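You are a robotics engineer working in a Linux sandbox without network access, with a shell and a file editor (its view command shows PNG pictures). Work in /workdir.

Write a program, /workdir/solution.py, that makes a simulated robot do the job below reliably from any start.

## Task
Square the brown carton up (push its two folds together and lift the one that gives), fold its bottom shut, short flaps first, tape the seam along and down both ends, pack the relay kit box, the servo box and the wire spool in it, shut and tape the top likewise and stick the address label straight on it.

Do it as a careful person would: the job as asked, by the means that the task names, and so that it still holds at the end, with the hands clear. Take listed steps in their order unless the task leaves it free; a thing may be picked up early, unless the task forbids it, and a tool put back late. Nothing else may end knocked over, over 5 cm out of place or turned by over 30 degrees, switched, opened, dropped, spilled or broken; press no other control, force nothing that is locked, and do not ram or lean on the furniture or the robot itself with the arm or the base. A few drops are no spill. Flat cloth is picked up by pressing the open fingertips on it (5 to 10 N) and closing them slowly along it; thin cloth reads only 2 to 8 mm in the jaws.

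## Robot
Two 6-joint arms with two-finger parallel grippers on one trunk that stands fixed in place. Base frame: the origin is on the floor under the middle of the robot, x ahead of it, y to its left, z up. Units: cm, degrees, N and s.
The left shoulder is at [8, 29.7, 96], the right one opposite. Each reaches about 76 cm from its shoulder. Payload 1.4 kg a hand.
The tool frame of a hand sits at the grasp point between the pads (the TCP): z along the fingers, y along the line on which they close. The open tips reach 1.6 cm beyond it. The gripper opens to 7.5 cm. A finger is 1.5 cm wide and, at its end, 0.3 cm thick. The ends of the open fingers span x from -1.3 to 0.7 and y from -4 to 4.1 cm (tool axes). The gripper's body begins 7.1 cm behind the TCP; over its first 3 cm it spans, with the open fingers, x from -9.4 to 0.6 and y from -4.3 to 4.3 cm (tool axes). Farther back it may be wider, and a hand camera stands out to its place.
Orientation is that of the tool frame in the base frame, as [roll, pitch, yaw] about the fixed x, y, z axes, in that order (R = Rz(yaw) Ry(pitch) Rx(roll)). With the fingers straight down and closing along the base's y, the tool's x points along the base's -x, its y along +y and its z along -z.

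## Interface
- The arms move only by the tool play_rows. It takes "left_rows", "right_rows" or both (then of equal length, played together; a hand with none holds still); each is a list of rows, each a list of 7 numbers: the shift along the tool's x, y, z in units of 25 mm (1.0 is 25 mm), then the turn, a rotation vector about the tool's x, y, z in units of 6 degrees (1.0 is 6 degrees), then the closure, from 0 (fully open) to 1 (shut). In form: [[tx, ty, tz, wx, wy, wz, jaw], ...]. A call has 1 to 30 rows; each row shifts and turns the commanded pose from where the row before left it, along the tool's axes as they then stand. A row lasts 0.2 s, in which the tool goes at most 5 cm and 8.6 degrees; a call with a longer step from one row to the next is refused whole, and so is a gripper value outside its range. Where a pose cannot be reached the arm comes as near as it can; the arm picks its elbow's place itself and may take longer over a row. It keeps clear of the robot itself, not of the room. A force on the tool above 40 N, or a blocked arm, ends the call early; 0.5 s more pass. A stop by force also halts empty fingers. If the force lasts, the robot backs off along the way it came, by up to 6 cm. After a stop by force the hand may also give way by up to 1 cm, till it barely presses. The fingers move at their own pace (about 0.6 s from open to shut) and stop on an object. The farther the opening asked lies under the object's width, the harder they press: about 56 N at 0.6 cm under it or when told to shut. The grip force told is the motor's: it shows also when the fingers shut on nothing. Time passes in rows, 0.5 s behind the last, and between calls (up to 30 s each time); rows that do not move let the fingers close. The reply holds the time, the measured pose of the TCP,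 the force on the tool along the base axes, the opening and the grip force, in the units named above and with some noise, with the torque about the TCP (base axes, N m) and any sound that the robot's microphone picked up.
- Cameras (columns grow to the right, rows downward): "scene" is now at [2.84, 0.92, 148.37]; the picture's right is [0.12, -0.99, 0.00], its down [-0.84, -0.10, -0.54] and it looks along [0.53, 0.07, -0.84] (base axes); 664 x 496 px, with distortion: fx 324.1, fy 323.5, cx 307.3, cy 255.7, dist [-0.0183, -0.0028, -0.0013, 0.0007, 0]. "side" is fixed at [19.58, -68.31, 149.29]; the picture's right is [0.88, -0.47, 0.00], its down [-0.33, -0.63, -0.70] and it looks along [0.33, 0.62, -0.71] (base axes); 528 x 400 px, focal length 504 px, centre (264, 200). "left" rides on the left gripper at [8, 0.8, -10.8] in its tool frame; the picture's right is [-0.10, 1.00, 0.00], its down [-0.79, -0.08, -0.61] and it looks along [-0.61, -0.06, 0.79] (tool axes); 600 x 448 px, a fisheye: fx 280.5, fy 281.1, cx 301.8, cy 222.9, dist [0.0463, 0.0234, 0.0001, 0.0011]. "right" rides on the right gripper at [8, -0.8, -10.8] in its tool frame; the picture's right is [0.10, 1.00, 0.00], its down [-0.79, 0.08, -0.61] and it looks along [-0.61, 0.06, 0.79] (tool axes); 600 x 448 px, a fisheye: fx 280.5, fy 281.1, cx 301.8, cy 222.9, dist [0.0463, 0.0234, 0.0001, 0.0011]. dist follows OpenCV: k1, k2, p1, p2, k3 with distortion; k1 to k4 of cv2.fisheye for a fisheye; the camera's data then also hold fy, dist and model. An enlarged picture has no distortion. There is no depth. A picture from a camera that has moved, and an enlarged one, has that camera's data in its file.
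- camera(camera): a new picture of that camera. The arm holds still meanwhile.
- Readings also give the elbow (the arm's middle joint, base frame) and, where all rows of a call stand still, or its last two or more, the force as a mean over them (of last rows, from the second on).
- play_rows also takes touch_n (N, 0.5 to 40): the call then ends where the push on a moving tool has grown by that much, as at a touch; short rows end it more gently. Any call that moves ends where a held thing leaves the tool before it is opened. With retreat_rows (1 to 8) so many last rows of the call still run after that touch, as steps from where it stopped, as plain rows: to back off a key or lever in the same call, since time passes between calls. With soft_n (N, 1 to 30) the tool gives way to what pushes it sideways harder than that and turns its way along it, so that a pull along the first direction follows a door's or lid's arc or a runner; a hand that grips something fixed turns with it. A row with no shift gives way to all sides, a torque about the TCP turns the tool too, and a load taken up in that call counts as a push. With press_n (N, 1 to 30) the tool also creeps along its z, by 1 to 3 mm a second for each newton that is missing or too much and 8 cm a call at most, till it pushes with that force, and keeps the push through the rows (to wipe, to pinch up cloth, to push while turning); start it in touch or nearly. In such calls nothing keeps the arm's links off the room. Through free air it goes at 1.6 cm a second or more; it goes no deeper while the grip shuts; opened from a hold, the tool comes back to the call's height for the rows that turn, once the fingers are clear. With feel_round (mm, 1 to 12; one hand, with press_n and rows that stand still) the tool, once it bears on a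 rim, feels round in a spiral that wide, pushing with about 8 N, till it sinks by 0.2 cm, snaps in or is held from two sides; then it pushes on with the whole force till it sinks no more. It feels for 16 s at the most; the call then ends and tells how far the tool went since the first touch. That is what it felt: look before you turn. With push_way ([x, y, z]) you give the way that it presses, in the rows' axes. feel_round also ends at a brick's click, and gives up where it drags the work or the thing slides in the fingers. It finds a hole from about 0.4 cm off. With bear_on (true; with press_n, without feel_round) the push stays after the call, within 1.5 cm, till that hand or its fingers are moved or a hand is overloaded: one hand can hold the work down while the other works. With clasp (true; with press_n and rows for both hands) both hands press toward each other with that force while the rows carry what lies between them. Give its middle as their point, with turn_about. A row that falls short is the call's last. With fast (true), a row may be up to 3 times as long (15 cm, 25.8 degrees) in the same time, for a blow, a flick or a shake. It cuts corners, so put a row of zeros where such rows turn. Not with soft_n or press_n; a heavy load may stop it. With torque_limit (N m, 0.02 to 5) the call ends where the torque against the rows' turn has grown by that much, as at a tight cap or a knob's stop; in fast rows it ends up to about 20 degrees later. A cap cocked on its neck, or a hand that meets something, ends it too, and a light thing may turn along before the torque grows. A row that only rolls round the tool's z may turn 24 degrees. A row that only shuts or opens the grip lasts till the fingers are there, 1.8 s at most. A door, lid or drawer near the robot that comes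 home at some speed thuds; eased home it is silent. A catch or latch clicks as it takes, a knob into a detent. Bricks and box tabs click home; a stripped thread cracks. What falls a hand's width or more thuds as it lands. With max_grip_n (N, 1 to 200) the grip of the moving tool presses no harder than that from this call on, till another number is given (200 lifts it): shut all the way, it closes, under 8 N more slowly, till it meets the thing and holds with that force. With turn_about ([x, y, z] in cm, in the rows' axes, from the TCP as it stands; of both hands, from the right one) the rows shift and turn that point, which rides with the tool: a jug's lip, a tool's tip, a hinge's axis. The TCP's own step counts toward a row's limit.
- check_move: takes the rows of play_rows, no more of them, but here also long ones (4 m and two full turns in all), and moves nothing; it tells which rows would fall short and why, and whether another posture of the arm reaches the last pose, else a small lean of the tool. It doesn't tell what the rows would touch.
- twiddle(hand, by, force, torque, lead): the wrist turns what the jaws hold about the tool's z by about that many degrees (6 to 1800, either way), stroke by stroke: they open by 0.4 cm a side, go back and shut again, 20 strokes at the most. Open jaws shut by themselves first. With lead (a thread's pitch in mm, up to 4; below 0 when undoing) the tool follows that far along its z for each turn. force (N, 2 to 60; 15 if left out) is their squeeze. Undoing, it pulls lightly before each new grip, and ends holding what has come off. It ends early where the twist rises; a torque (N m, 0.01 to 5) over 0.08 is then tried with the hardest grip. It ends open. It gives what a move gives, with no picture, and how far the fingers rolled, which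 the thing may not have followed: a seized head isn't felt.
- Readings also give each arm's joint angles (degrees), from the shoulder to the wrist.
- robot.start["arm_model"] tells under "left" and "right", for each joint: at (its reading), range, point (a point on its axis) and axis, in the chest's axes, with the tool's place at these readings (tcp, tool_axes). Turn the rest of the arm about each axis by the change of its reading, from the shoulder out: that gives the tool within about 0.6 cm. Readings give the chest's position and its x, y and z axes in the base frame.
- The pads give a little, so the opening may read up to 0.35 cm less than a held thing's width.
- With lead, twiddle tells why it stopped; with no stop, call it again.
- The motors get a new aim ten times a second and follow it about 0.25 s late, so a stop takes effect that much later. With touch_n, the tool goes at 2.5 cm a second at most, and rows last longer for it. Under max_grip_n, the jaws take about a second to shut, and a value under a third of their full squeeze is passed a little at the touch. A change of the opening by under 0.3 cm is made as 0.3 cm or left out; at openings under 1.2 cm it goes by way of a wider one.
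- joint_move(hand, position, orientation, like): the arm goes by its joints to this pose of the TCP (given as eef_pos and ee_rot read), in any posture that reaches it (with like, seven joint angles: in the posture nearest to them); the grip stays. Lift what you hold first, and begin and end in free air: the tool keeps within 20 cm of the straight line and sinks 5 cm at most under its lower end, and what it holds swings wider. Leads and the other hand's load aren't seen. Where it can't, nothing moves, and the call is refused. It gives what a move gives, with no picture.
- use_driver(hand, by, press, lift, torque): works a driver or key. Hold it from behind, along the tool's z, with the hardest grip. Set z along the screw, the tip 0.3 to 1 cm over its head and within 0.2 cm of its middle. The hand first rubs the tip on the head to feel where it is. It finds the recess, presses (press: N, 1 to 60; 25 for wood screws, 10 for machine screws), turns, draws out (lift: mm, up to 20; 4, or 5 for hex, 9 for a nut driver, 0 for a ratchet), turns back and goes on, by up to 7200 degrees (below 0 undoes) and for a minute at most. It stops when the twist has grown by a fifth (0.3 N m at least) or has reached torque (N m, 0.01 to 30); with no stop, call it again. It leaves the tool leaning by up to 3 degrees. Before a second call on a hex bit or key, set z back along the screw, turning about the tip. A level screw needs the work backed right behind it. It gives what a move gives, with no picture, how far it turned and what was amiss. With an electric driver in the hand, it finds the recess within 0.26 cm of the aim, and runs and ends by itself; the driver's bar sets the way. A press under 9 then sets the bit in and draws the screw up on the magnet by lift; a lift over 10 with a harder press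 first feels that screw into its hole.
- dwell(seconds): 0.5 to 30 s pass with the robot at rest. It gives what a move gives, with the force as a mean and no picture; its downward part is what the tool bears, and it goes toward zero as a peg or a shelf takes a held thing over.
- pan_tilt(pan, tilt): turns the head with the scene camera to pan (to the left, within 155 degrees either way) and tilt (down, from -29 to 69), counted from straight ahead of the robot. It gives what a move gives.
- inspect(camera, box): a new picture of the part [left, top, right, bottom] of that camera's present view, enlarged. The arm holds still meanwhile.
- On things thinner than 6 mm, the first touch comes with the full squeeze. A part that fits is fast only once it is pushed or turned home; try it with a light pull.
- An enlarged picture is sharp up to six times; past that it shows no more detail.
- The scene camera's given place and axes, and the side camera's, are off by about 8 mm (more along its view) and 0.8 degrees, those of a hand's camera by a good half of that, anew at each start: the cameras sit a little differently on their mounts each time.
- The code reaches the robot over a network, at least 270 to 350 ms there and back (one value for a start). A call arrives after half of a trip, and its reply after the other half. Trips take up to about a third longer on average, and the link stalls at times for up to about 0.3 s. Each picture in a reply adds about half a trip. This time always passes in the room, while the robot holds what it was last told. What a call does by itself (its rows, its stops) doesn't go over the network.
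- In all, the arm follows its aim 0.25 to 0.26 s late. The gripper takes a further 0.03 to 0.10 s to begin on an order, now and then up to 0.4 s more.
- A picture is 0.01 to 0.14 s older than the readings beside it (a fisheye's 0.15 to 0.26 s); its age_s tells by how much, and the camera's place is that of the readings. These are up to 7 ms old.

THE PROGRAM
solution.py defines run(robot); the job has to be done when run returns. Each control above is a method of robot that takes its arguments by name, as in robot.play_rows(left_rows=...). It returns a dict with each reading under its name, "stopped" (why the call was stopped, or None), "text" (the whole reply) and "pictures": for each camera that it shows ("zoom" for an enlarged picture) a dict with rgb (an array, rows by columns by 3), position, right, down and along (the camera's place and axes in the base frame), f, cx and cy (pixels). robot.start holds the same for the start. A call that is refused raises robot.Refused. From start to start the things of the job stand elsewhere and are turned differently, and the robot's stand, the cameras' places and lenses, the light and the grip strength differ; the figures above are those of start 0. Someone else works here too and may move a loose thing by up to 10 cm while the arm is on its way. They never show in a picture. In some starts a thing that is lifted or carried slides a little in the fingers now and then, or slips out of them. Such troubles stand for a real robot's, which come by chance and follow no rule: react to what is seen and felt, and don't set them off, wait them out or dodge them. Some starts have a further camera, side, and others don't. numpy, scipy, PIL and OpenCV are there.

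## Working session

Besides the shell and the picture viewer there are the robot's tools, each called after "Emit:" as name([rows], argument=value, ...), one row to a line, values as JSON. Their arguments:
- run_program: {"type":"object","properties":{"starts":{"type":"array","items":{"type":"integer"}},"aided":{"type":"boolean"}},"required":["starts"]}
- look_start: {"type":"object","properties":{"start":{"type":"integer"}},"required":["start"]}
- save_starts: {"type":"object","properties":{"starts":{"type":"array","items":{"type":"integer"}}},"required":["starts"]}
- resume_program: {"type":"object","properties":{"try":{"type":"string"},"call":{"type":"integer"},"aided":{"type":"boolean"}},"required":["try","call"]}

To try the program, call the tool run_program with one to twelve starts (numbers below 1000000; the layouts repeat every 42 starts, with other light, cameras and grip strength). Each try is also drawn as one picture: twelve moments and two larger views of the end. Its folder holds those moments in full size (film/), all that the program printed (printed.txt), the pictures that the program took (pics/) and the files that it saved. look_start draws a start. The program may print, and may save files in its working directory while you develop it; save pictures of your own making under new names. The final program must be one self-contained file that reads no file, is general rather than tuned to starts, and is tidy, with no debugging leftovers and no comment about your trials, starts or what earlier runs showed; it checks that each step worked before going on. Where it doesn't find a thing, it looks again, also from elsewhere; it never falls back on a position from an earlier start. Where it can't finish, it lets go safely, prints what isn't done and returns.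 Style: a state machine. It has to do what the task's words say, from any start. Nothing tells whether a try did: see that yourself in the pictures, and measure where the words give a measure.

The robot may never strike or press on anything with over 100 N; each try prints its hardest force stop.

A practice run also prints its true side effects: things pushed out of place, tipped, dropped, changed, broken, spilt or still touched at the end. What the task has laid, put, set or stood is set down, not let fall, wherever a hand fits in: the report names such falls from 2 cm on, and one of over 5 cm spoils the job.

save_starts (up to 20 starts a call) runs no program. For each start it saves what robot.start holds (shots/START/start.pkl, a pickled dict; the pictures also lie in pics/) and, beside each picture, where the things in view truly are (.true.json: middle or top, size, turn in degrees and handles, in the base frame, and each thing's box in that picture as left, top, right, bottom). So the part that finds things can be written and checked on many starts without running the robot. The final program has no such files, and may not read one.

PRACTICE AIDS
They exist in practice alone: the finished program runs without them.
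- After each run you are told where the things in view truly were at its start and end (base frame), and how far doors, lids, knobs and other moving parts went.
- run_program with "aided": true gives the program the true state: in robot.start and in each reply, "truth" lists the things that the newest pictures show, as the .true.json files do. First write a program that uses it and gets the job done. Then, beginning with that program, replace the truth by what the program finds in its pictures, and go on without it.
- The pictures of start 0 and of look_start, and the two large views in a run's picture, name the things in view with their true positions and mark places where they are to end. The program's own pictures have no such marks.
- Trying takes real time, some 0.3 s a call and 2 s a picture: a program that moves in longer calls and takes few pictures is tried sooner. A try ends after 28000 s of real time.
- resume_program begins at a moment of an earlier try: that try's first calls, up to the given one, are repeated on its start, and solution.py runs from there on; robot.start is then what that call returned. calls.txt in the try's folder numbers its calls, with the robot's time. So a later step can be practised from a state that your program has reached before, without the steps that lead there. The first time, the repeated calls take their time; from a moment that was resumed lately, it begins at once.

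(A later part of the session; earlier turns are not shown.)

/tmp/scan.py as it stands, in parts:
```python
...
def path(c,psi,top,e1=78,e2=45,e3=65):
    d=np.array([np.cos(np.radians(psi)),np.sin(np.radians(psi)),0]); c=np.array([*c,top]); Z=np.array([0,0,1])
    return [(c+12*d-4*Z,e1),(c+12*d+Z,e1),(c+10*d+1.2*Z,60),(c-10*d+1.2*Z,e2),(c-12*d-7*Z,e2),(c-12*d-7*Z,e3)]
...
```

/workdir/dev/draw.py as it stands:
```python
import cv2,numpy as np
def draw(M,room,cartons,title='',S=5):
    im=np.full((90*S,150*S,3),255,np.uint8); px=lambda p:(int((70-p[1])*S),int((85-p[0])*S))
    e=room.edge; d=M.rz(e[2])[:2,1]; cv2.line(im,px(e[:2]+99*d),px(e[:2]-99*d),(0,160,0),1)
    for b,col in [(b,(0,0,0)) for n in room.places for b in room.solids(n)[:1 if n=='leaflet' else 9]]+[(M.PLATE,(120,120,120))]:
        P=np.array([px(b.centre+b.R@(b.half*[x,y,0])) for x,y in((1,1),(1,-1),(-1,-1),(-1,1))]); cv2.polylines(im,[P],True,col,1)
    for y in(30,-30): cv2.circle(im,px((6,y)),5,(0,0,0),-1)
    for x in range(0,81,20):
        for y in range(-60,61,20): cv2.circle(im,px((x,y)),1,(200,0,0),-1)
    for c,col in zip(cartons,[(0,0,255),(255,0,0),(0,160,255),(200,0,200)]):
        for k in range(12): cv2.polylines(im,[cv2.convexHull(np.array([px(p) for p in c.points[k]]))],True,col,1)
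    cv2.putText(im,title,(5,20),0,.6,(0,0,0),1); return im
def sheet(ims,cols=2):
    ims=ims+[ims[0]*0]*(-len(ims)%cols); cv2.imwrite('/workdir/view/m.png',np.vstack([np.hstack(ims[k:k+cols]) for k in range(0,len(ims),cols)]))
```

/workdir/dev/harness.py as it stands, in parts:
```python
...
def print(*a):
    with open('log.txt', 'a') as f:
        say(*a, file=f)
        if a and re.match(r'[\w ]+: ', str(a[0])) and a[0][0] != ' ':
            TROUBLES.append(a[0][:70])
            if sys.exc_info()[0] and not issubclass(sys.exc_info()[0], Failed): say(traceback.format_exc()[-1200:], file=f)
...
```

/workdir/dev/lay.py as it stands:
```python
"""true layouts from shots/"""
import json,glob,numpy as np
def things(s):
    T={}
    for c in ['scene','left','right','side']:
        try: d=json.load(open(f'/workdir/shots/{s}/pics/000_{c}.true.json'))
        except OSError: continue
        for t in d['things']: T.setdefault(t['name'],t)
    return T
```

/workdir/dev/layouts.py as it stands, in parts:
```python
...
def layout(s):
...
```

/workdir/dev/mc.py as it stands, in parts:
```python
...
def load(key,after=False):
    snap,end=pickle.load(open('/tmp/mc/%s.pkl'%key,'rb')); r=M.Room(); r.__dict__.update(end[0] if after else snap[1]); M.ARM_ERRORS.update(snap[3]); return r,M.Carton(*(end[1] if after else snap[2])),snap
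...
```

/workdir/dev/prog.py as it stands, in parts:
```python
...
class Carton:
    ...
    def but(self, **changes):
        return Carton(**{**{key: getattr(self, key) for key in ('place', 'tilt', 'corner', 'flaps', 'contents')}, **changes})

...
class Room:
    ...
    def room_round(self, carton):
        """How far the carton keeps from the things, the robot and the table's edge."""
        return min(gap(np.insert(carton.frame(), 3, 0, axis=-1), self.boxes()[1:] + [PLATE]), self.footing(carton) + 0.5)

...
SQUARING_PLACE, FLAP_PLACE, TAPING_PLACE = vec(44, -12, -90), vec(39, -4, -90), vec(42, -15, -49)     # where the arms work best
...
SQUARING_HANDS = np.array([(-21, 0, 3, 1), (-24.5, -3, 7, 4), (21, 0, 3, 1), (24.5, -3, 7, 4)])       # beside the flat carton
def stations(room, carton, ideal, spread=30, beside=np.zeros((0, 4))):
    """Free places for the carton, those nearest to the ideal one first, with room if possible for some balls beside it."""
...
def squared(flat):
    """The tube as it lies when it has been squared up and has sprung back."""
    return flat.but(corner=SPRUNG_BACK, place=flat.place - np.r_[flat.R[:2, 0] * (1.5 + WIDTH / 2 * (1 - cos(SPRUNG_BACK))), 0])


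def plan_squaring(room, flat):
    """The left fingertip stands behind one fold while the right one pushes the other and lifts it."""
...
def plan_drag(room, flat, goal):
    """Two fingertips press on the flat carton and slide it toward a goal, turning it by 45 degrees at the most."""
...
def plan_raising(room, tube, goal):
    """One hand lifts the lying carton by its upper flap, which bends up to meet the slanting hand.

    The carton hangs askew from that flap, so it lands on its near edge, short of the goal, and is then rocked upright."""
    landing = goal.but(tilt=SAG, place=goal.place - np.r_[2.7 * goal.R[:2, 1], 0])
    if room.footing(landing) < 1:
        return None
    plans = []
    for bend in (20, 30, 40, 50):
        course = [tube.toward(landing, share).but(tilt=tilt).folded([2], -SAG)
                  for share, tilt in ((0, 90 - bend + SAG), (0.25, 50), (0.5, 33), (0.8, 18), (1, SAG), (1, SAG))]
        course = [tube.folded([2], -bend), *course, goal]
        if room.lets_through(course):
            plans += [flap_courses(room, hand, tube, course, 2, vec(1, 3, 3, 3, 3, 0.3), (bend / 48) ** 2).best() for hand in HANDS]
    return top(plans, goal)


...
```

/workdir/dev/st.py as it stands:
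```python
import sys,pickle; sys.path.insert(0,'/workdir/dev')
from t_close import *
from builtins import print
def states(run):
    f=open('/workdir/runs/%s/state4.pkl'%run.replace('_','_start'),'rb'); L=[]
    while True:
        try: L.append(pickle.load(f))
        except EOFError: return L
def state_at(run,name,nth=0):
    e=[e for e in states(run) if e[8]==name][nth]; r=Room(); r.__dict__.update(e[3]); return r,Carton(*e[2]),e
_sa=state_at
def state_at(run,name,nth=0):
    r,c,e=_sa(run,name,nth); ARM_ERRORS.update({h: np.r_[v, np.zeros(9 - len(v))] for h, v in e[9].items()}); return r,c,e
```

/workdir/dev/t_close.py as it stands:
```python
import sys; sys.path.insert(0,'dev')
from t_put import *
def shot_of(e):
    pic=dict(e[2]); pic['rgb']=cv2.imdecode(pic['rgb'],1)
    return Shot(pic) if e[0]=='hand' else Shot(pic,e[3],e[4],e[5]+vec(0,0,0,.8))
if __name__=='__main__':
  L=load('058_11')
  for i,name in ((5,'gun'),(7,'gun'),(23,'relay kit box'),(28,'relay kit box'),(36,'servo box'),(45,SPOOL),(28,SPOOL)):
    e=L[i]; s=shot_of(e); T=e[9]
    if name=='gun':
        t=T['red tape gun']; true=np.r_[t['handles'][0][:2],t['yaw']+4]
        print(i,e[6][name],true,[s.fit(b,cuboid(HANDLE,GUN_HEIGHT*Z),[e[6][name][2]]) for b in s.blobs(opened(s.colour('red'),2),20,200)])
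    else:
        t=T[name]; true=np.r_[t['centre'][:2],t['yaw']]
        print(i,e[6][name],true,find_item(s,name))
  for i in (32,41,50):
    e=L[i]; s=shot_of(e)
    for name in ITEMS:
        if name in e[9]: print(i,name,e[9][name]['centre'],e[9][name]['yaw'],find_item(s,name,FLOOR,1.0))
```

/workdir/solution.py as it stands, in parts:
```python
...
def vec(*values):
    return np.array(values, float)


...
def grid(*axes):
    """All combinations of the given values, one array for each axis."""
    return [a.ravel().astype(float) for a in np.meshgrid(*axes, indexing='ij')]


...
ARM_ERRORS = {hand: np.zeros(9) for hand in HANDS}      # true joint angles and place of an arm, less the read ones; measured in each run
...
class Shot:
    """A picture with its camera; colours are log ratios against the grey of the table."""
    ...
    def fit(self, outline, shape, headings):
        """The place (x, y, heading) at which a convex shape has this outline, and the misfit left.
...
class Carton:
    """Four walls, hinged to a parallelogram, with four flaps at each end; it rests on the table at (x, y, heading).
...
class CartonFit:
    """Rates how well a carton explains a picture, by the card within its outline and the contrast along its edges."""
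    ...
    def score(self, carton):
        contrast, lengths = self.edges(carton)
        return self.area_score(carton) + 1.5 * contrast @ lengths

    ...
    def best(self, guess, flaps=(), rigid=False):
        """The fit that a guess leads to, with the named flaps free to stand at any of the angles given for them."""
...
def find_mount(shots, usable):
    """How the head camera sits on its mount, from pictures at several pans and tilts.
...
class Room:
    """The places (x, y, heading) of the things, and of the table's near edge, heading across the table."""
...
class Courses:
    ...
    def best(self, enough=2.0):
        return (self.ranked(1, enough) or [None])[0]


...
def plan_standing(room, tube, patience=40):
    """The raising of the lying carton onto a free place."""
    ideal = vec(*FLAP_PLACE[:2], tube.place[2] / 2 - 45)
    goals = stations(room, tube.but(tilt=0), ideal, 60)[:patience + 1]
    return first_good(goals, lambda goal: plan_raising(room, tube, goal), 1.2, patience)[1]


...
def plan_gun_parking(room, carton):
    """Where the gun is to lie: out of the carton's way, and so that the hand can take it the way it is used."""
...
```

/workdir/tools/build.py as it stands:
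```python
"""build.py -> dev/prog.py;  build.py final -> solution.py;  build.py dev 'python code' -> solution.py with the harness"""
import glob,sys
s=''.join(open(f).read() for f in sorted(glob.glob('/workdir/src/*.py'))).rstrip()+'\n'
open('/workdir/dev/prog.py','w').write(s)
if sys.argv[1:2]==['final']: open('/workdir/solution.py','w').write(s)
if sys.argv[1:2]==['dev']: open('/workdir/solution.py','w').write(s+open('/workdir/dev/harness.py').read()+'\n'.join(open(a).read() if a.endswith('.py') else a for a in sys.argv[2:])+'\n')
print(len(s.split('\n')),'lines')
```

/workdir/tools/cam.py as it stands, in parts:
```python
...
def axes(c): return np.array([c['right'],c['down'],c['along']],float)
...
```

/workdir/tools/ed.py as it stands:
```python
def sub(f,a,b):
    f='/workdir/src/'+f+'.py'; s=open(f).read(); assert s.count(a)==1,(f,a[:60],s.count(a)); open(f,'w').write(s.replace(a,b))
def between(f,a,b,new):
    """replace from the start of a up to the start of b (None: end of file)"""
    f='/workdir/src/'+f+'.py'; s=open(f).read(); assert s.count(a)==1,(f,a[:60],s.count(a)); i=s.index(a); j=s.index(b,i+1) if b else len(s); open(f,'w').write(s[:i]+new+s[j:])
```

View /workdir/view/m.png

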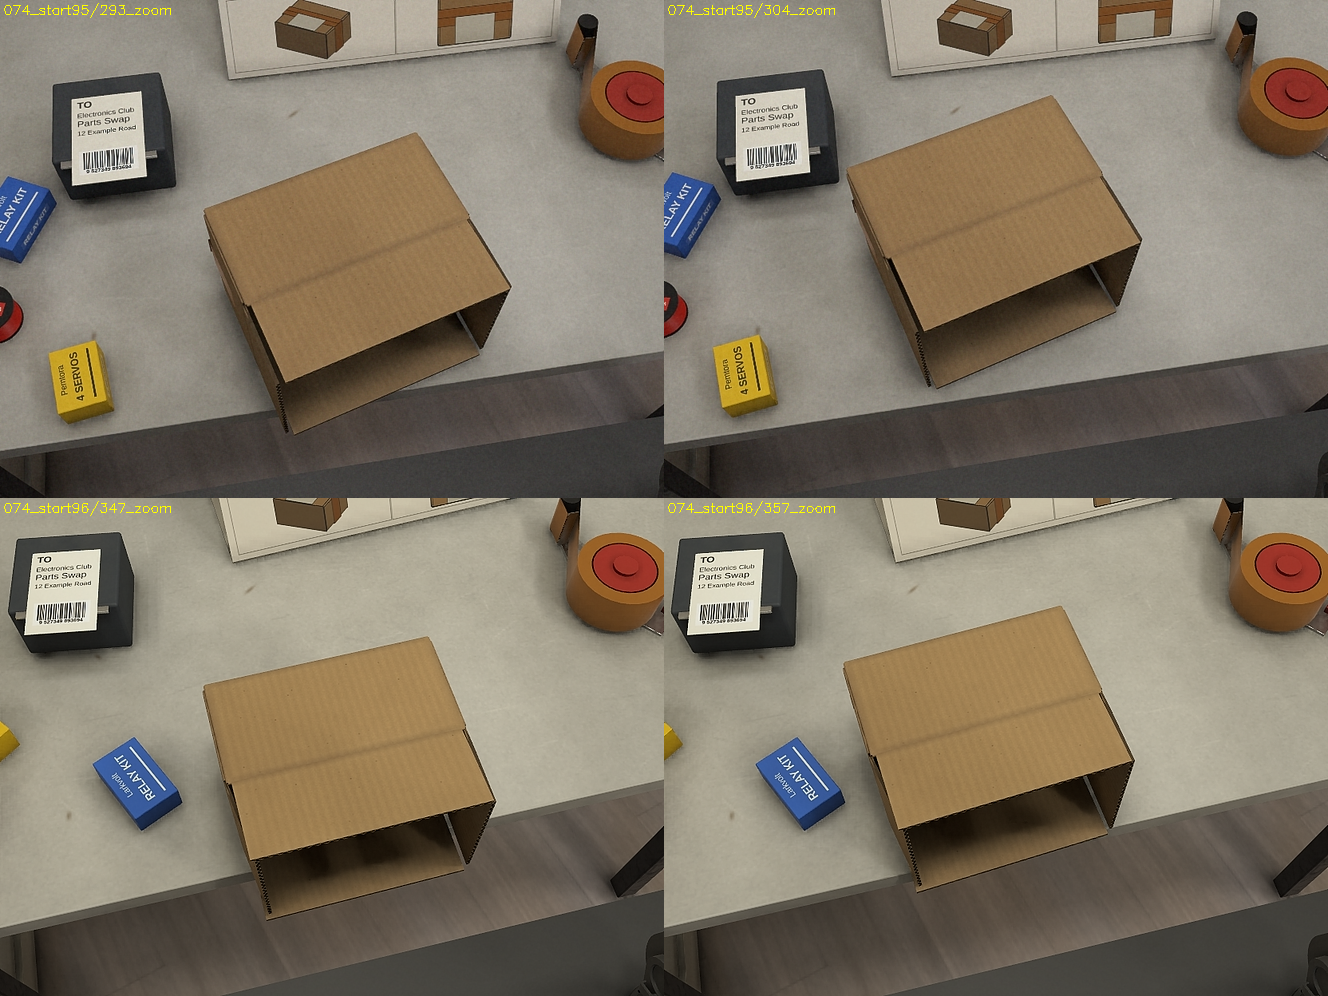

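```bash
cd /workdir; cat > dev/t_miss.py <<'E'
import sys,types,json; sys.path.insert(0,'/workdir/dev')
import layouts as L, numpy as np, cv2
M=types.ModuleType('sol'); exec(compile(open('/workdir/runs/074_start95/solution.py').read(),'s','exec'),M.__dict__)
def pic(run,n):
    j=json.load(open('/workdir/runs/%s/pics/%s.json'%(run,n))); j['rgb']=cv2.imread('/workdir/runs/%s/pics/%s.png'%(run,n))[...,::-1]; return j
for s,ns in ((95,(293,305)),(96,(347,358))):
    run='074_start%d'%s
    shots=[M.Shot(pic(run,'%03d_scene'%k),np.zeros(6)) for k in (4,6,8,10)]; mount=M.find_mount(shots,shots[0].free); grey=shots[0].grey
    r,f=L.layout(s%42); room=M.Room(); room.__dict__.update(r.__dict__); room.places['gun']=L.plan_gun_parking(r,f)
    for n in ns:
        sh=M.Shot(pic(run,'%d_zoom'%n),mount,grey); best=None
        for x in (38,42,46):
          for y in (-14,-9,-4):
            g=M.Carton(M.vec(x,y,-85),90,90,[0]*4+[90]*4); fit=M.CartonFit(sh,M.vec(42,-9,80)); c=fit.best(g,{})
            if best is None or fit.score(c)>best[0]: best=fit.score(c),c
        c=best[1]; p=M.plan_standing(room,c,30); (h,poses),=p.poses.items(); R=poses[1][1]; A=c.axes[6]
        off, lean, flip = M.grid(np.arange(-4.5, 4.6, 1.5) * 1.5, range(-75, 76, 15), (0, 180))
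        print(s,n,c.place,h,'%.1f'%p.score,'off',off[p.number],'lean',lean[p.number],'flip',flip[p.number],'bend %.0f'%np.degrees(np.arccos(abs(R[2,1]))))
E
python3 dev/t_miss.py; cat /tmp/mc_a.txt; python3 - <<'E'
import sys; sys.path.insert(0,'/workdir/dev')
from st import *
import types
M=types.ModuleType('sol'); exec(compile(open('/workdir/runs/074_start95/solution.py').read(),'s','exec'),M.__dict__)
off, lean, flip = M.grid(np.arange(-4.5, 4.6, 1.5) * 1.5, range(-75, 76, 15), (0, 180))
for n in (0,1,2,3,23,25,34,36,38,39,41):
  out=[]
  for k in (0,1):
    e=[e for e in states('073_%d'%n) if e[8]=='stand_up'][k]; room=M.Room(); room.__dict__.update(e[3]); c=M.Carton(*e[2]); M.ARM_ERRORS.update(e[9])
    p=M.plan_standing(room,c,30)
    if p: (h,poses),=p.poses.items(); out.append('%s %s %.1f off%.0f lean%d flip%d bend%.0f'%(c.place.round(),h[0],p.score,off[p.number],lean[p.number],flip[p.number],np.degrees(np.arccos(abs(poses[1][1][2,1])))))
  print(n,*out,sep=' | ')
E
```

```text
95 293 [ 37.6   -9.28 -75.1 ] right 0.8 off 0.0 lean 15.0 flip 180.0 bend 50
95 305 [ 41.78  -7.76 -74.5 ] left 1.5 off 0.0 lean -30.0 flip 0.0 bend 20
96 347 [ 37.92 -11.56 -88.6 ] right 0.5 off 4.5 lean 15.0 flip 180.0 bend 50
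96 358 [ 41.49 -10.21 -85.6 ] right 0.7 off 0.0 lean 30.0 flip 180.0 bend 50
4_0 ok sq up cpu3
18_0 ok sq (17s) sq up cpu20
19_0 ok sq up cpu3
7_0 ok sq sq sq sq sq sq up cpu28
21_0 FAIL sq <square_up: there is no room to square the carton up> cpu4
40_0 ok sq sq up cpu16
20_0 ok sq sq (16s) sq up cpu34
1_0 ok sq sq up cpu15
0 | [ 45.  -5. -68.] l 1.0 off-2 lean-45 flip0 bend30 | [ 45.  -9. -86.] l 1.4 off-2 lean-45 flip0 bend20
1 | [  49.  -11. -121.] r 1.6 off0 lean30 flip180 bend20 | [ 45. -15. -92.] r 1.0 off0 lean15 flip180 bend30
2 | [  55.  -12. -108.] r 0.9 off0 lean30 flip180 bend20 | [ 47.  -9. -89.] r 0.8 off2 lean30 flip180 bend40
3 | [ 45.  -1. -96.] r 1.2 off0 lean30 flip180 bend30 | [ 43. -10. -88.] l 1.2 off-2 lean-45 flip0 bend30
23 | [ 40. -12. -90.] l -1.0 off0 lean-45 flip0 bend50 | [ 45. -12. -91.] r 1.7 off2 lean0 flip180 bend20
25 | [ 51.  -8. -88.] r 1.0 off0 lean30 flip180 bend40 | [ 45.  -9. -86.] r 1.0 off0 lean30 flip180 bend40
34 | [  45.  -14. -102.] r 0.9 off0 lean15 flip180 bend30 | [ 44. -12. -93.] r 1.1 off0 lean15 flip180 bend20
36 | [  49.  -12. -102.] r 1.2 off0 lean15 flip180 bend20 | [ 48.  -9. -89.] r 1.0 off2 lean30 flip180 bend40
38 | [ 47. -14. -94.] l 1.3 off-7 lean-30 flip0 bend20 | [ 40. -12. -77.] l 1.1 off0 lean-30 flip0 bend40
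39 | [ 48.  -9. -90.] r 1.0 off-7 lean30 flip180 bend20 | [ 41. -11. -97.] r 1.5 off0 lean15 flip180 bend30
41 | [  39.  -14. -105.] r -0.3 off-7 lean15 flip180 bend50 | [ 43. -15. -93.] r 1.5 off-4 lean15 flip180 bend20
```

```bash
cd /workdir; PYTHONPATH=tools:$PYTHONPATH python3 - <<'E'
from ed import *
sub('h_plans',"for bend in (20, 30, 40, 50):","for bend, cost in ((20, 0.15), (30, 0.35), (40, 0.7), (48, 1.6)):")
sub('h_plans',"vec(1, 3, 3, 3, 3, 0.3), (bend / 48) ** 2)","vec(1, 3, 3, 3, 3, 0.3), cost)")
E
python3 tools/build.py; cat > dev/t_21.py <<'E'
import sys; sys.path.insert(0,'/workdir/dev')
from mc import *
import draw
globals().update({k:v for k,v in M.__dict__.items() if k[0]!='_'})
np.set_printoptions(precision=1,suppress=True,linewidth=170,legacy='1.25')
r,flat,snap=load(sys.argv[1],True)
f=lambda p: '%4.1f'%p.score if p else '  - '
S=stations(r, flat, SQUARING_PLACE, beside=SQUARING_HANDS); print(len(S),flat.place,r.room_round(flat),f(plan_squaring(r,flat)))
for g in S[:30]:
    print(g.place,'drag',f(plan_drag(r,flat,g)),'sq',f(plan_squaring(r,g)),'%.1f'%r.room_round(g.but(corner=105)),'up',f(plan_standing(r,squared(g),2)),f(plan_standing(r,squared(g),12)))
draw.sheet([draw.draw(M,r,[flat,S[0]]),draw.draw(M,r,[S[1],S[2]])])
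E
python3 dev/t_21.py 21_0
```

```text
2590 lines
11 [  29.8  -26.3 -131.6] -0.15452161051263202   - 
[  35.  -33. -104.] drag  1.7 sq  1.3 4.1 up   -    - 
[  35.  -30. -103.] drag  1.7 sq  1.9 2.5 up   -    - 
[  38.  -33. -103.] drag   -  sq  1.7 1.8 up -1.6 -1.6
[ 35. -33. -94.] drag  1.7 sq  0.5 3.5 up   -    - 
[  35.  -36. -105.] drag   -  sq  0.8 2.1 up   -    - 
[ 32. -33. -95.] drag  1.7 sq  0.9 1.8 up   -    - 
[  35.  -30. -113.] drag  1.7 sq  1.6 3.6 up   -    - 
[ 32. -36. -97.] drag  1.6 sq  0.8 3.1 up   -    - 
[ 32. -36. -87.] drag  1.7 sq   -  3.5 up   -    - 
[ 32. -33. -85.] drag  1.8 sq  0.0 1.4 up   -    - 
[  32.  -33. -105.] drag  1.7 sq  1.2 1.6 up   -    - 
```

View /workdir/view/m.png

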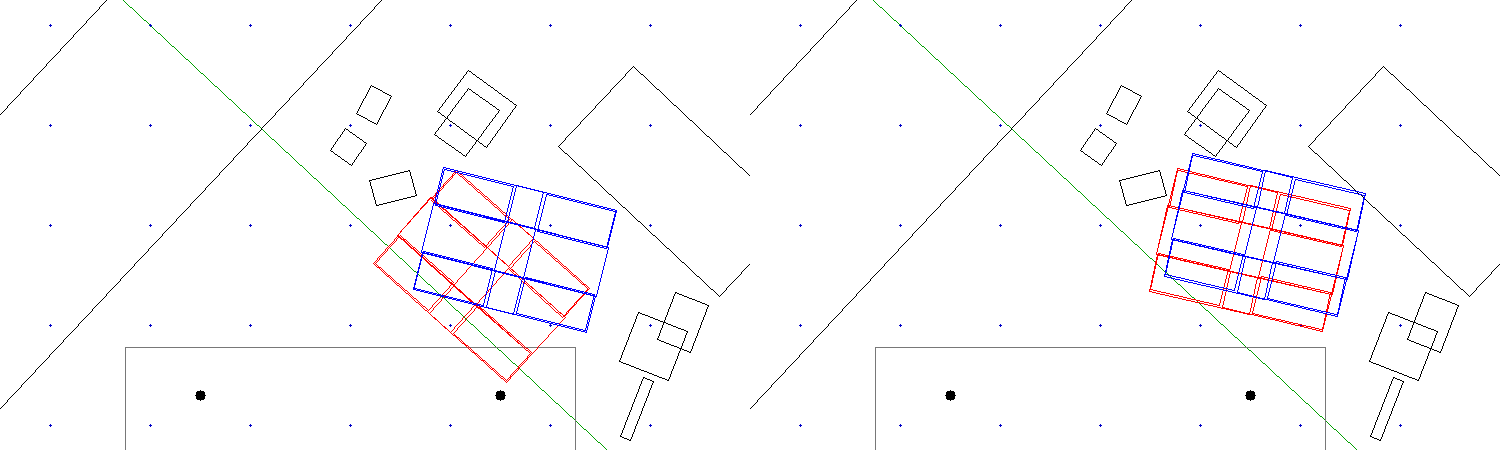

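```bash
cd /workdir && wc -l src/*.py && ls
```

```text
   131 src/a_geom.py
   138 src/b_arm.py
   195 src/c_motion.py
   187 src/d_shot.py
    95 src/e_carton.py
   149 src/e_fit.py
   150 src/e_things.py
    75 src/f_calibrate.py
   110 src/g_room.py
   253 src/h_plans.py
   269 src/h_tools.py
    38 src/i_eyes.py
   327 src/j_worker.py
   430 src/k_job.py
    42 src/l_run.py
  2589 total
dev
pics
runs
shots
solution.py
src
start0
tools
view
```

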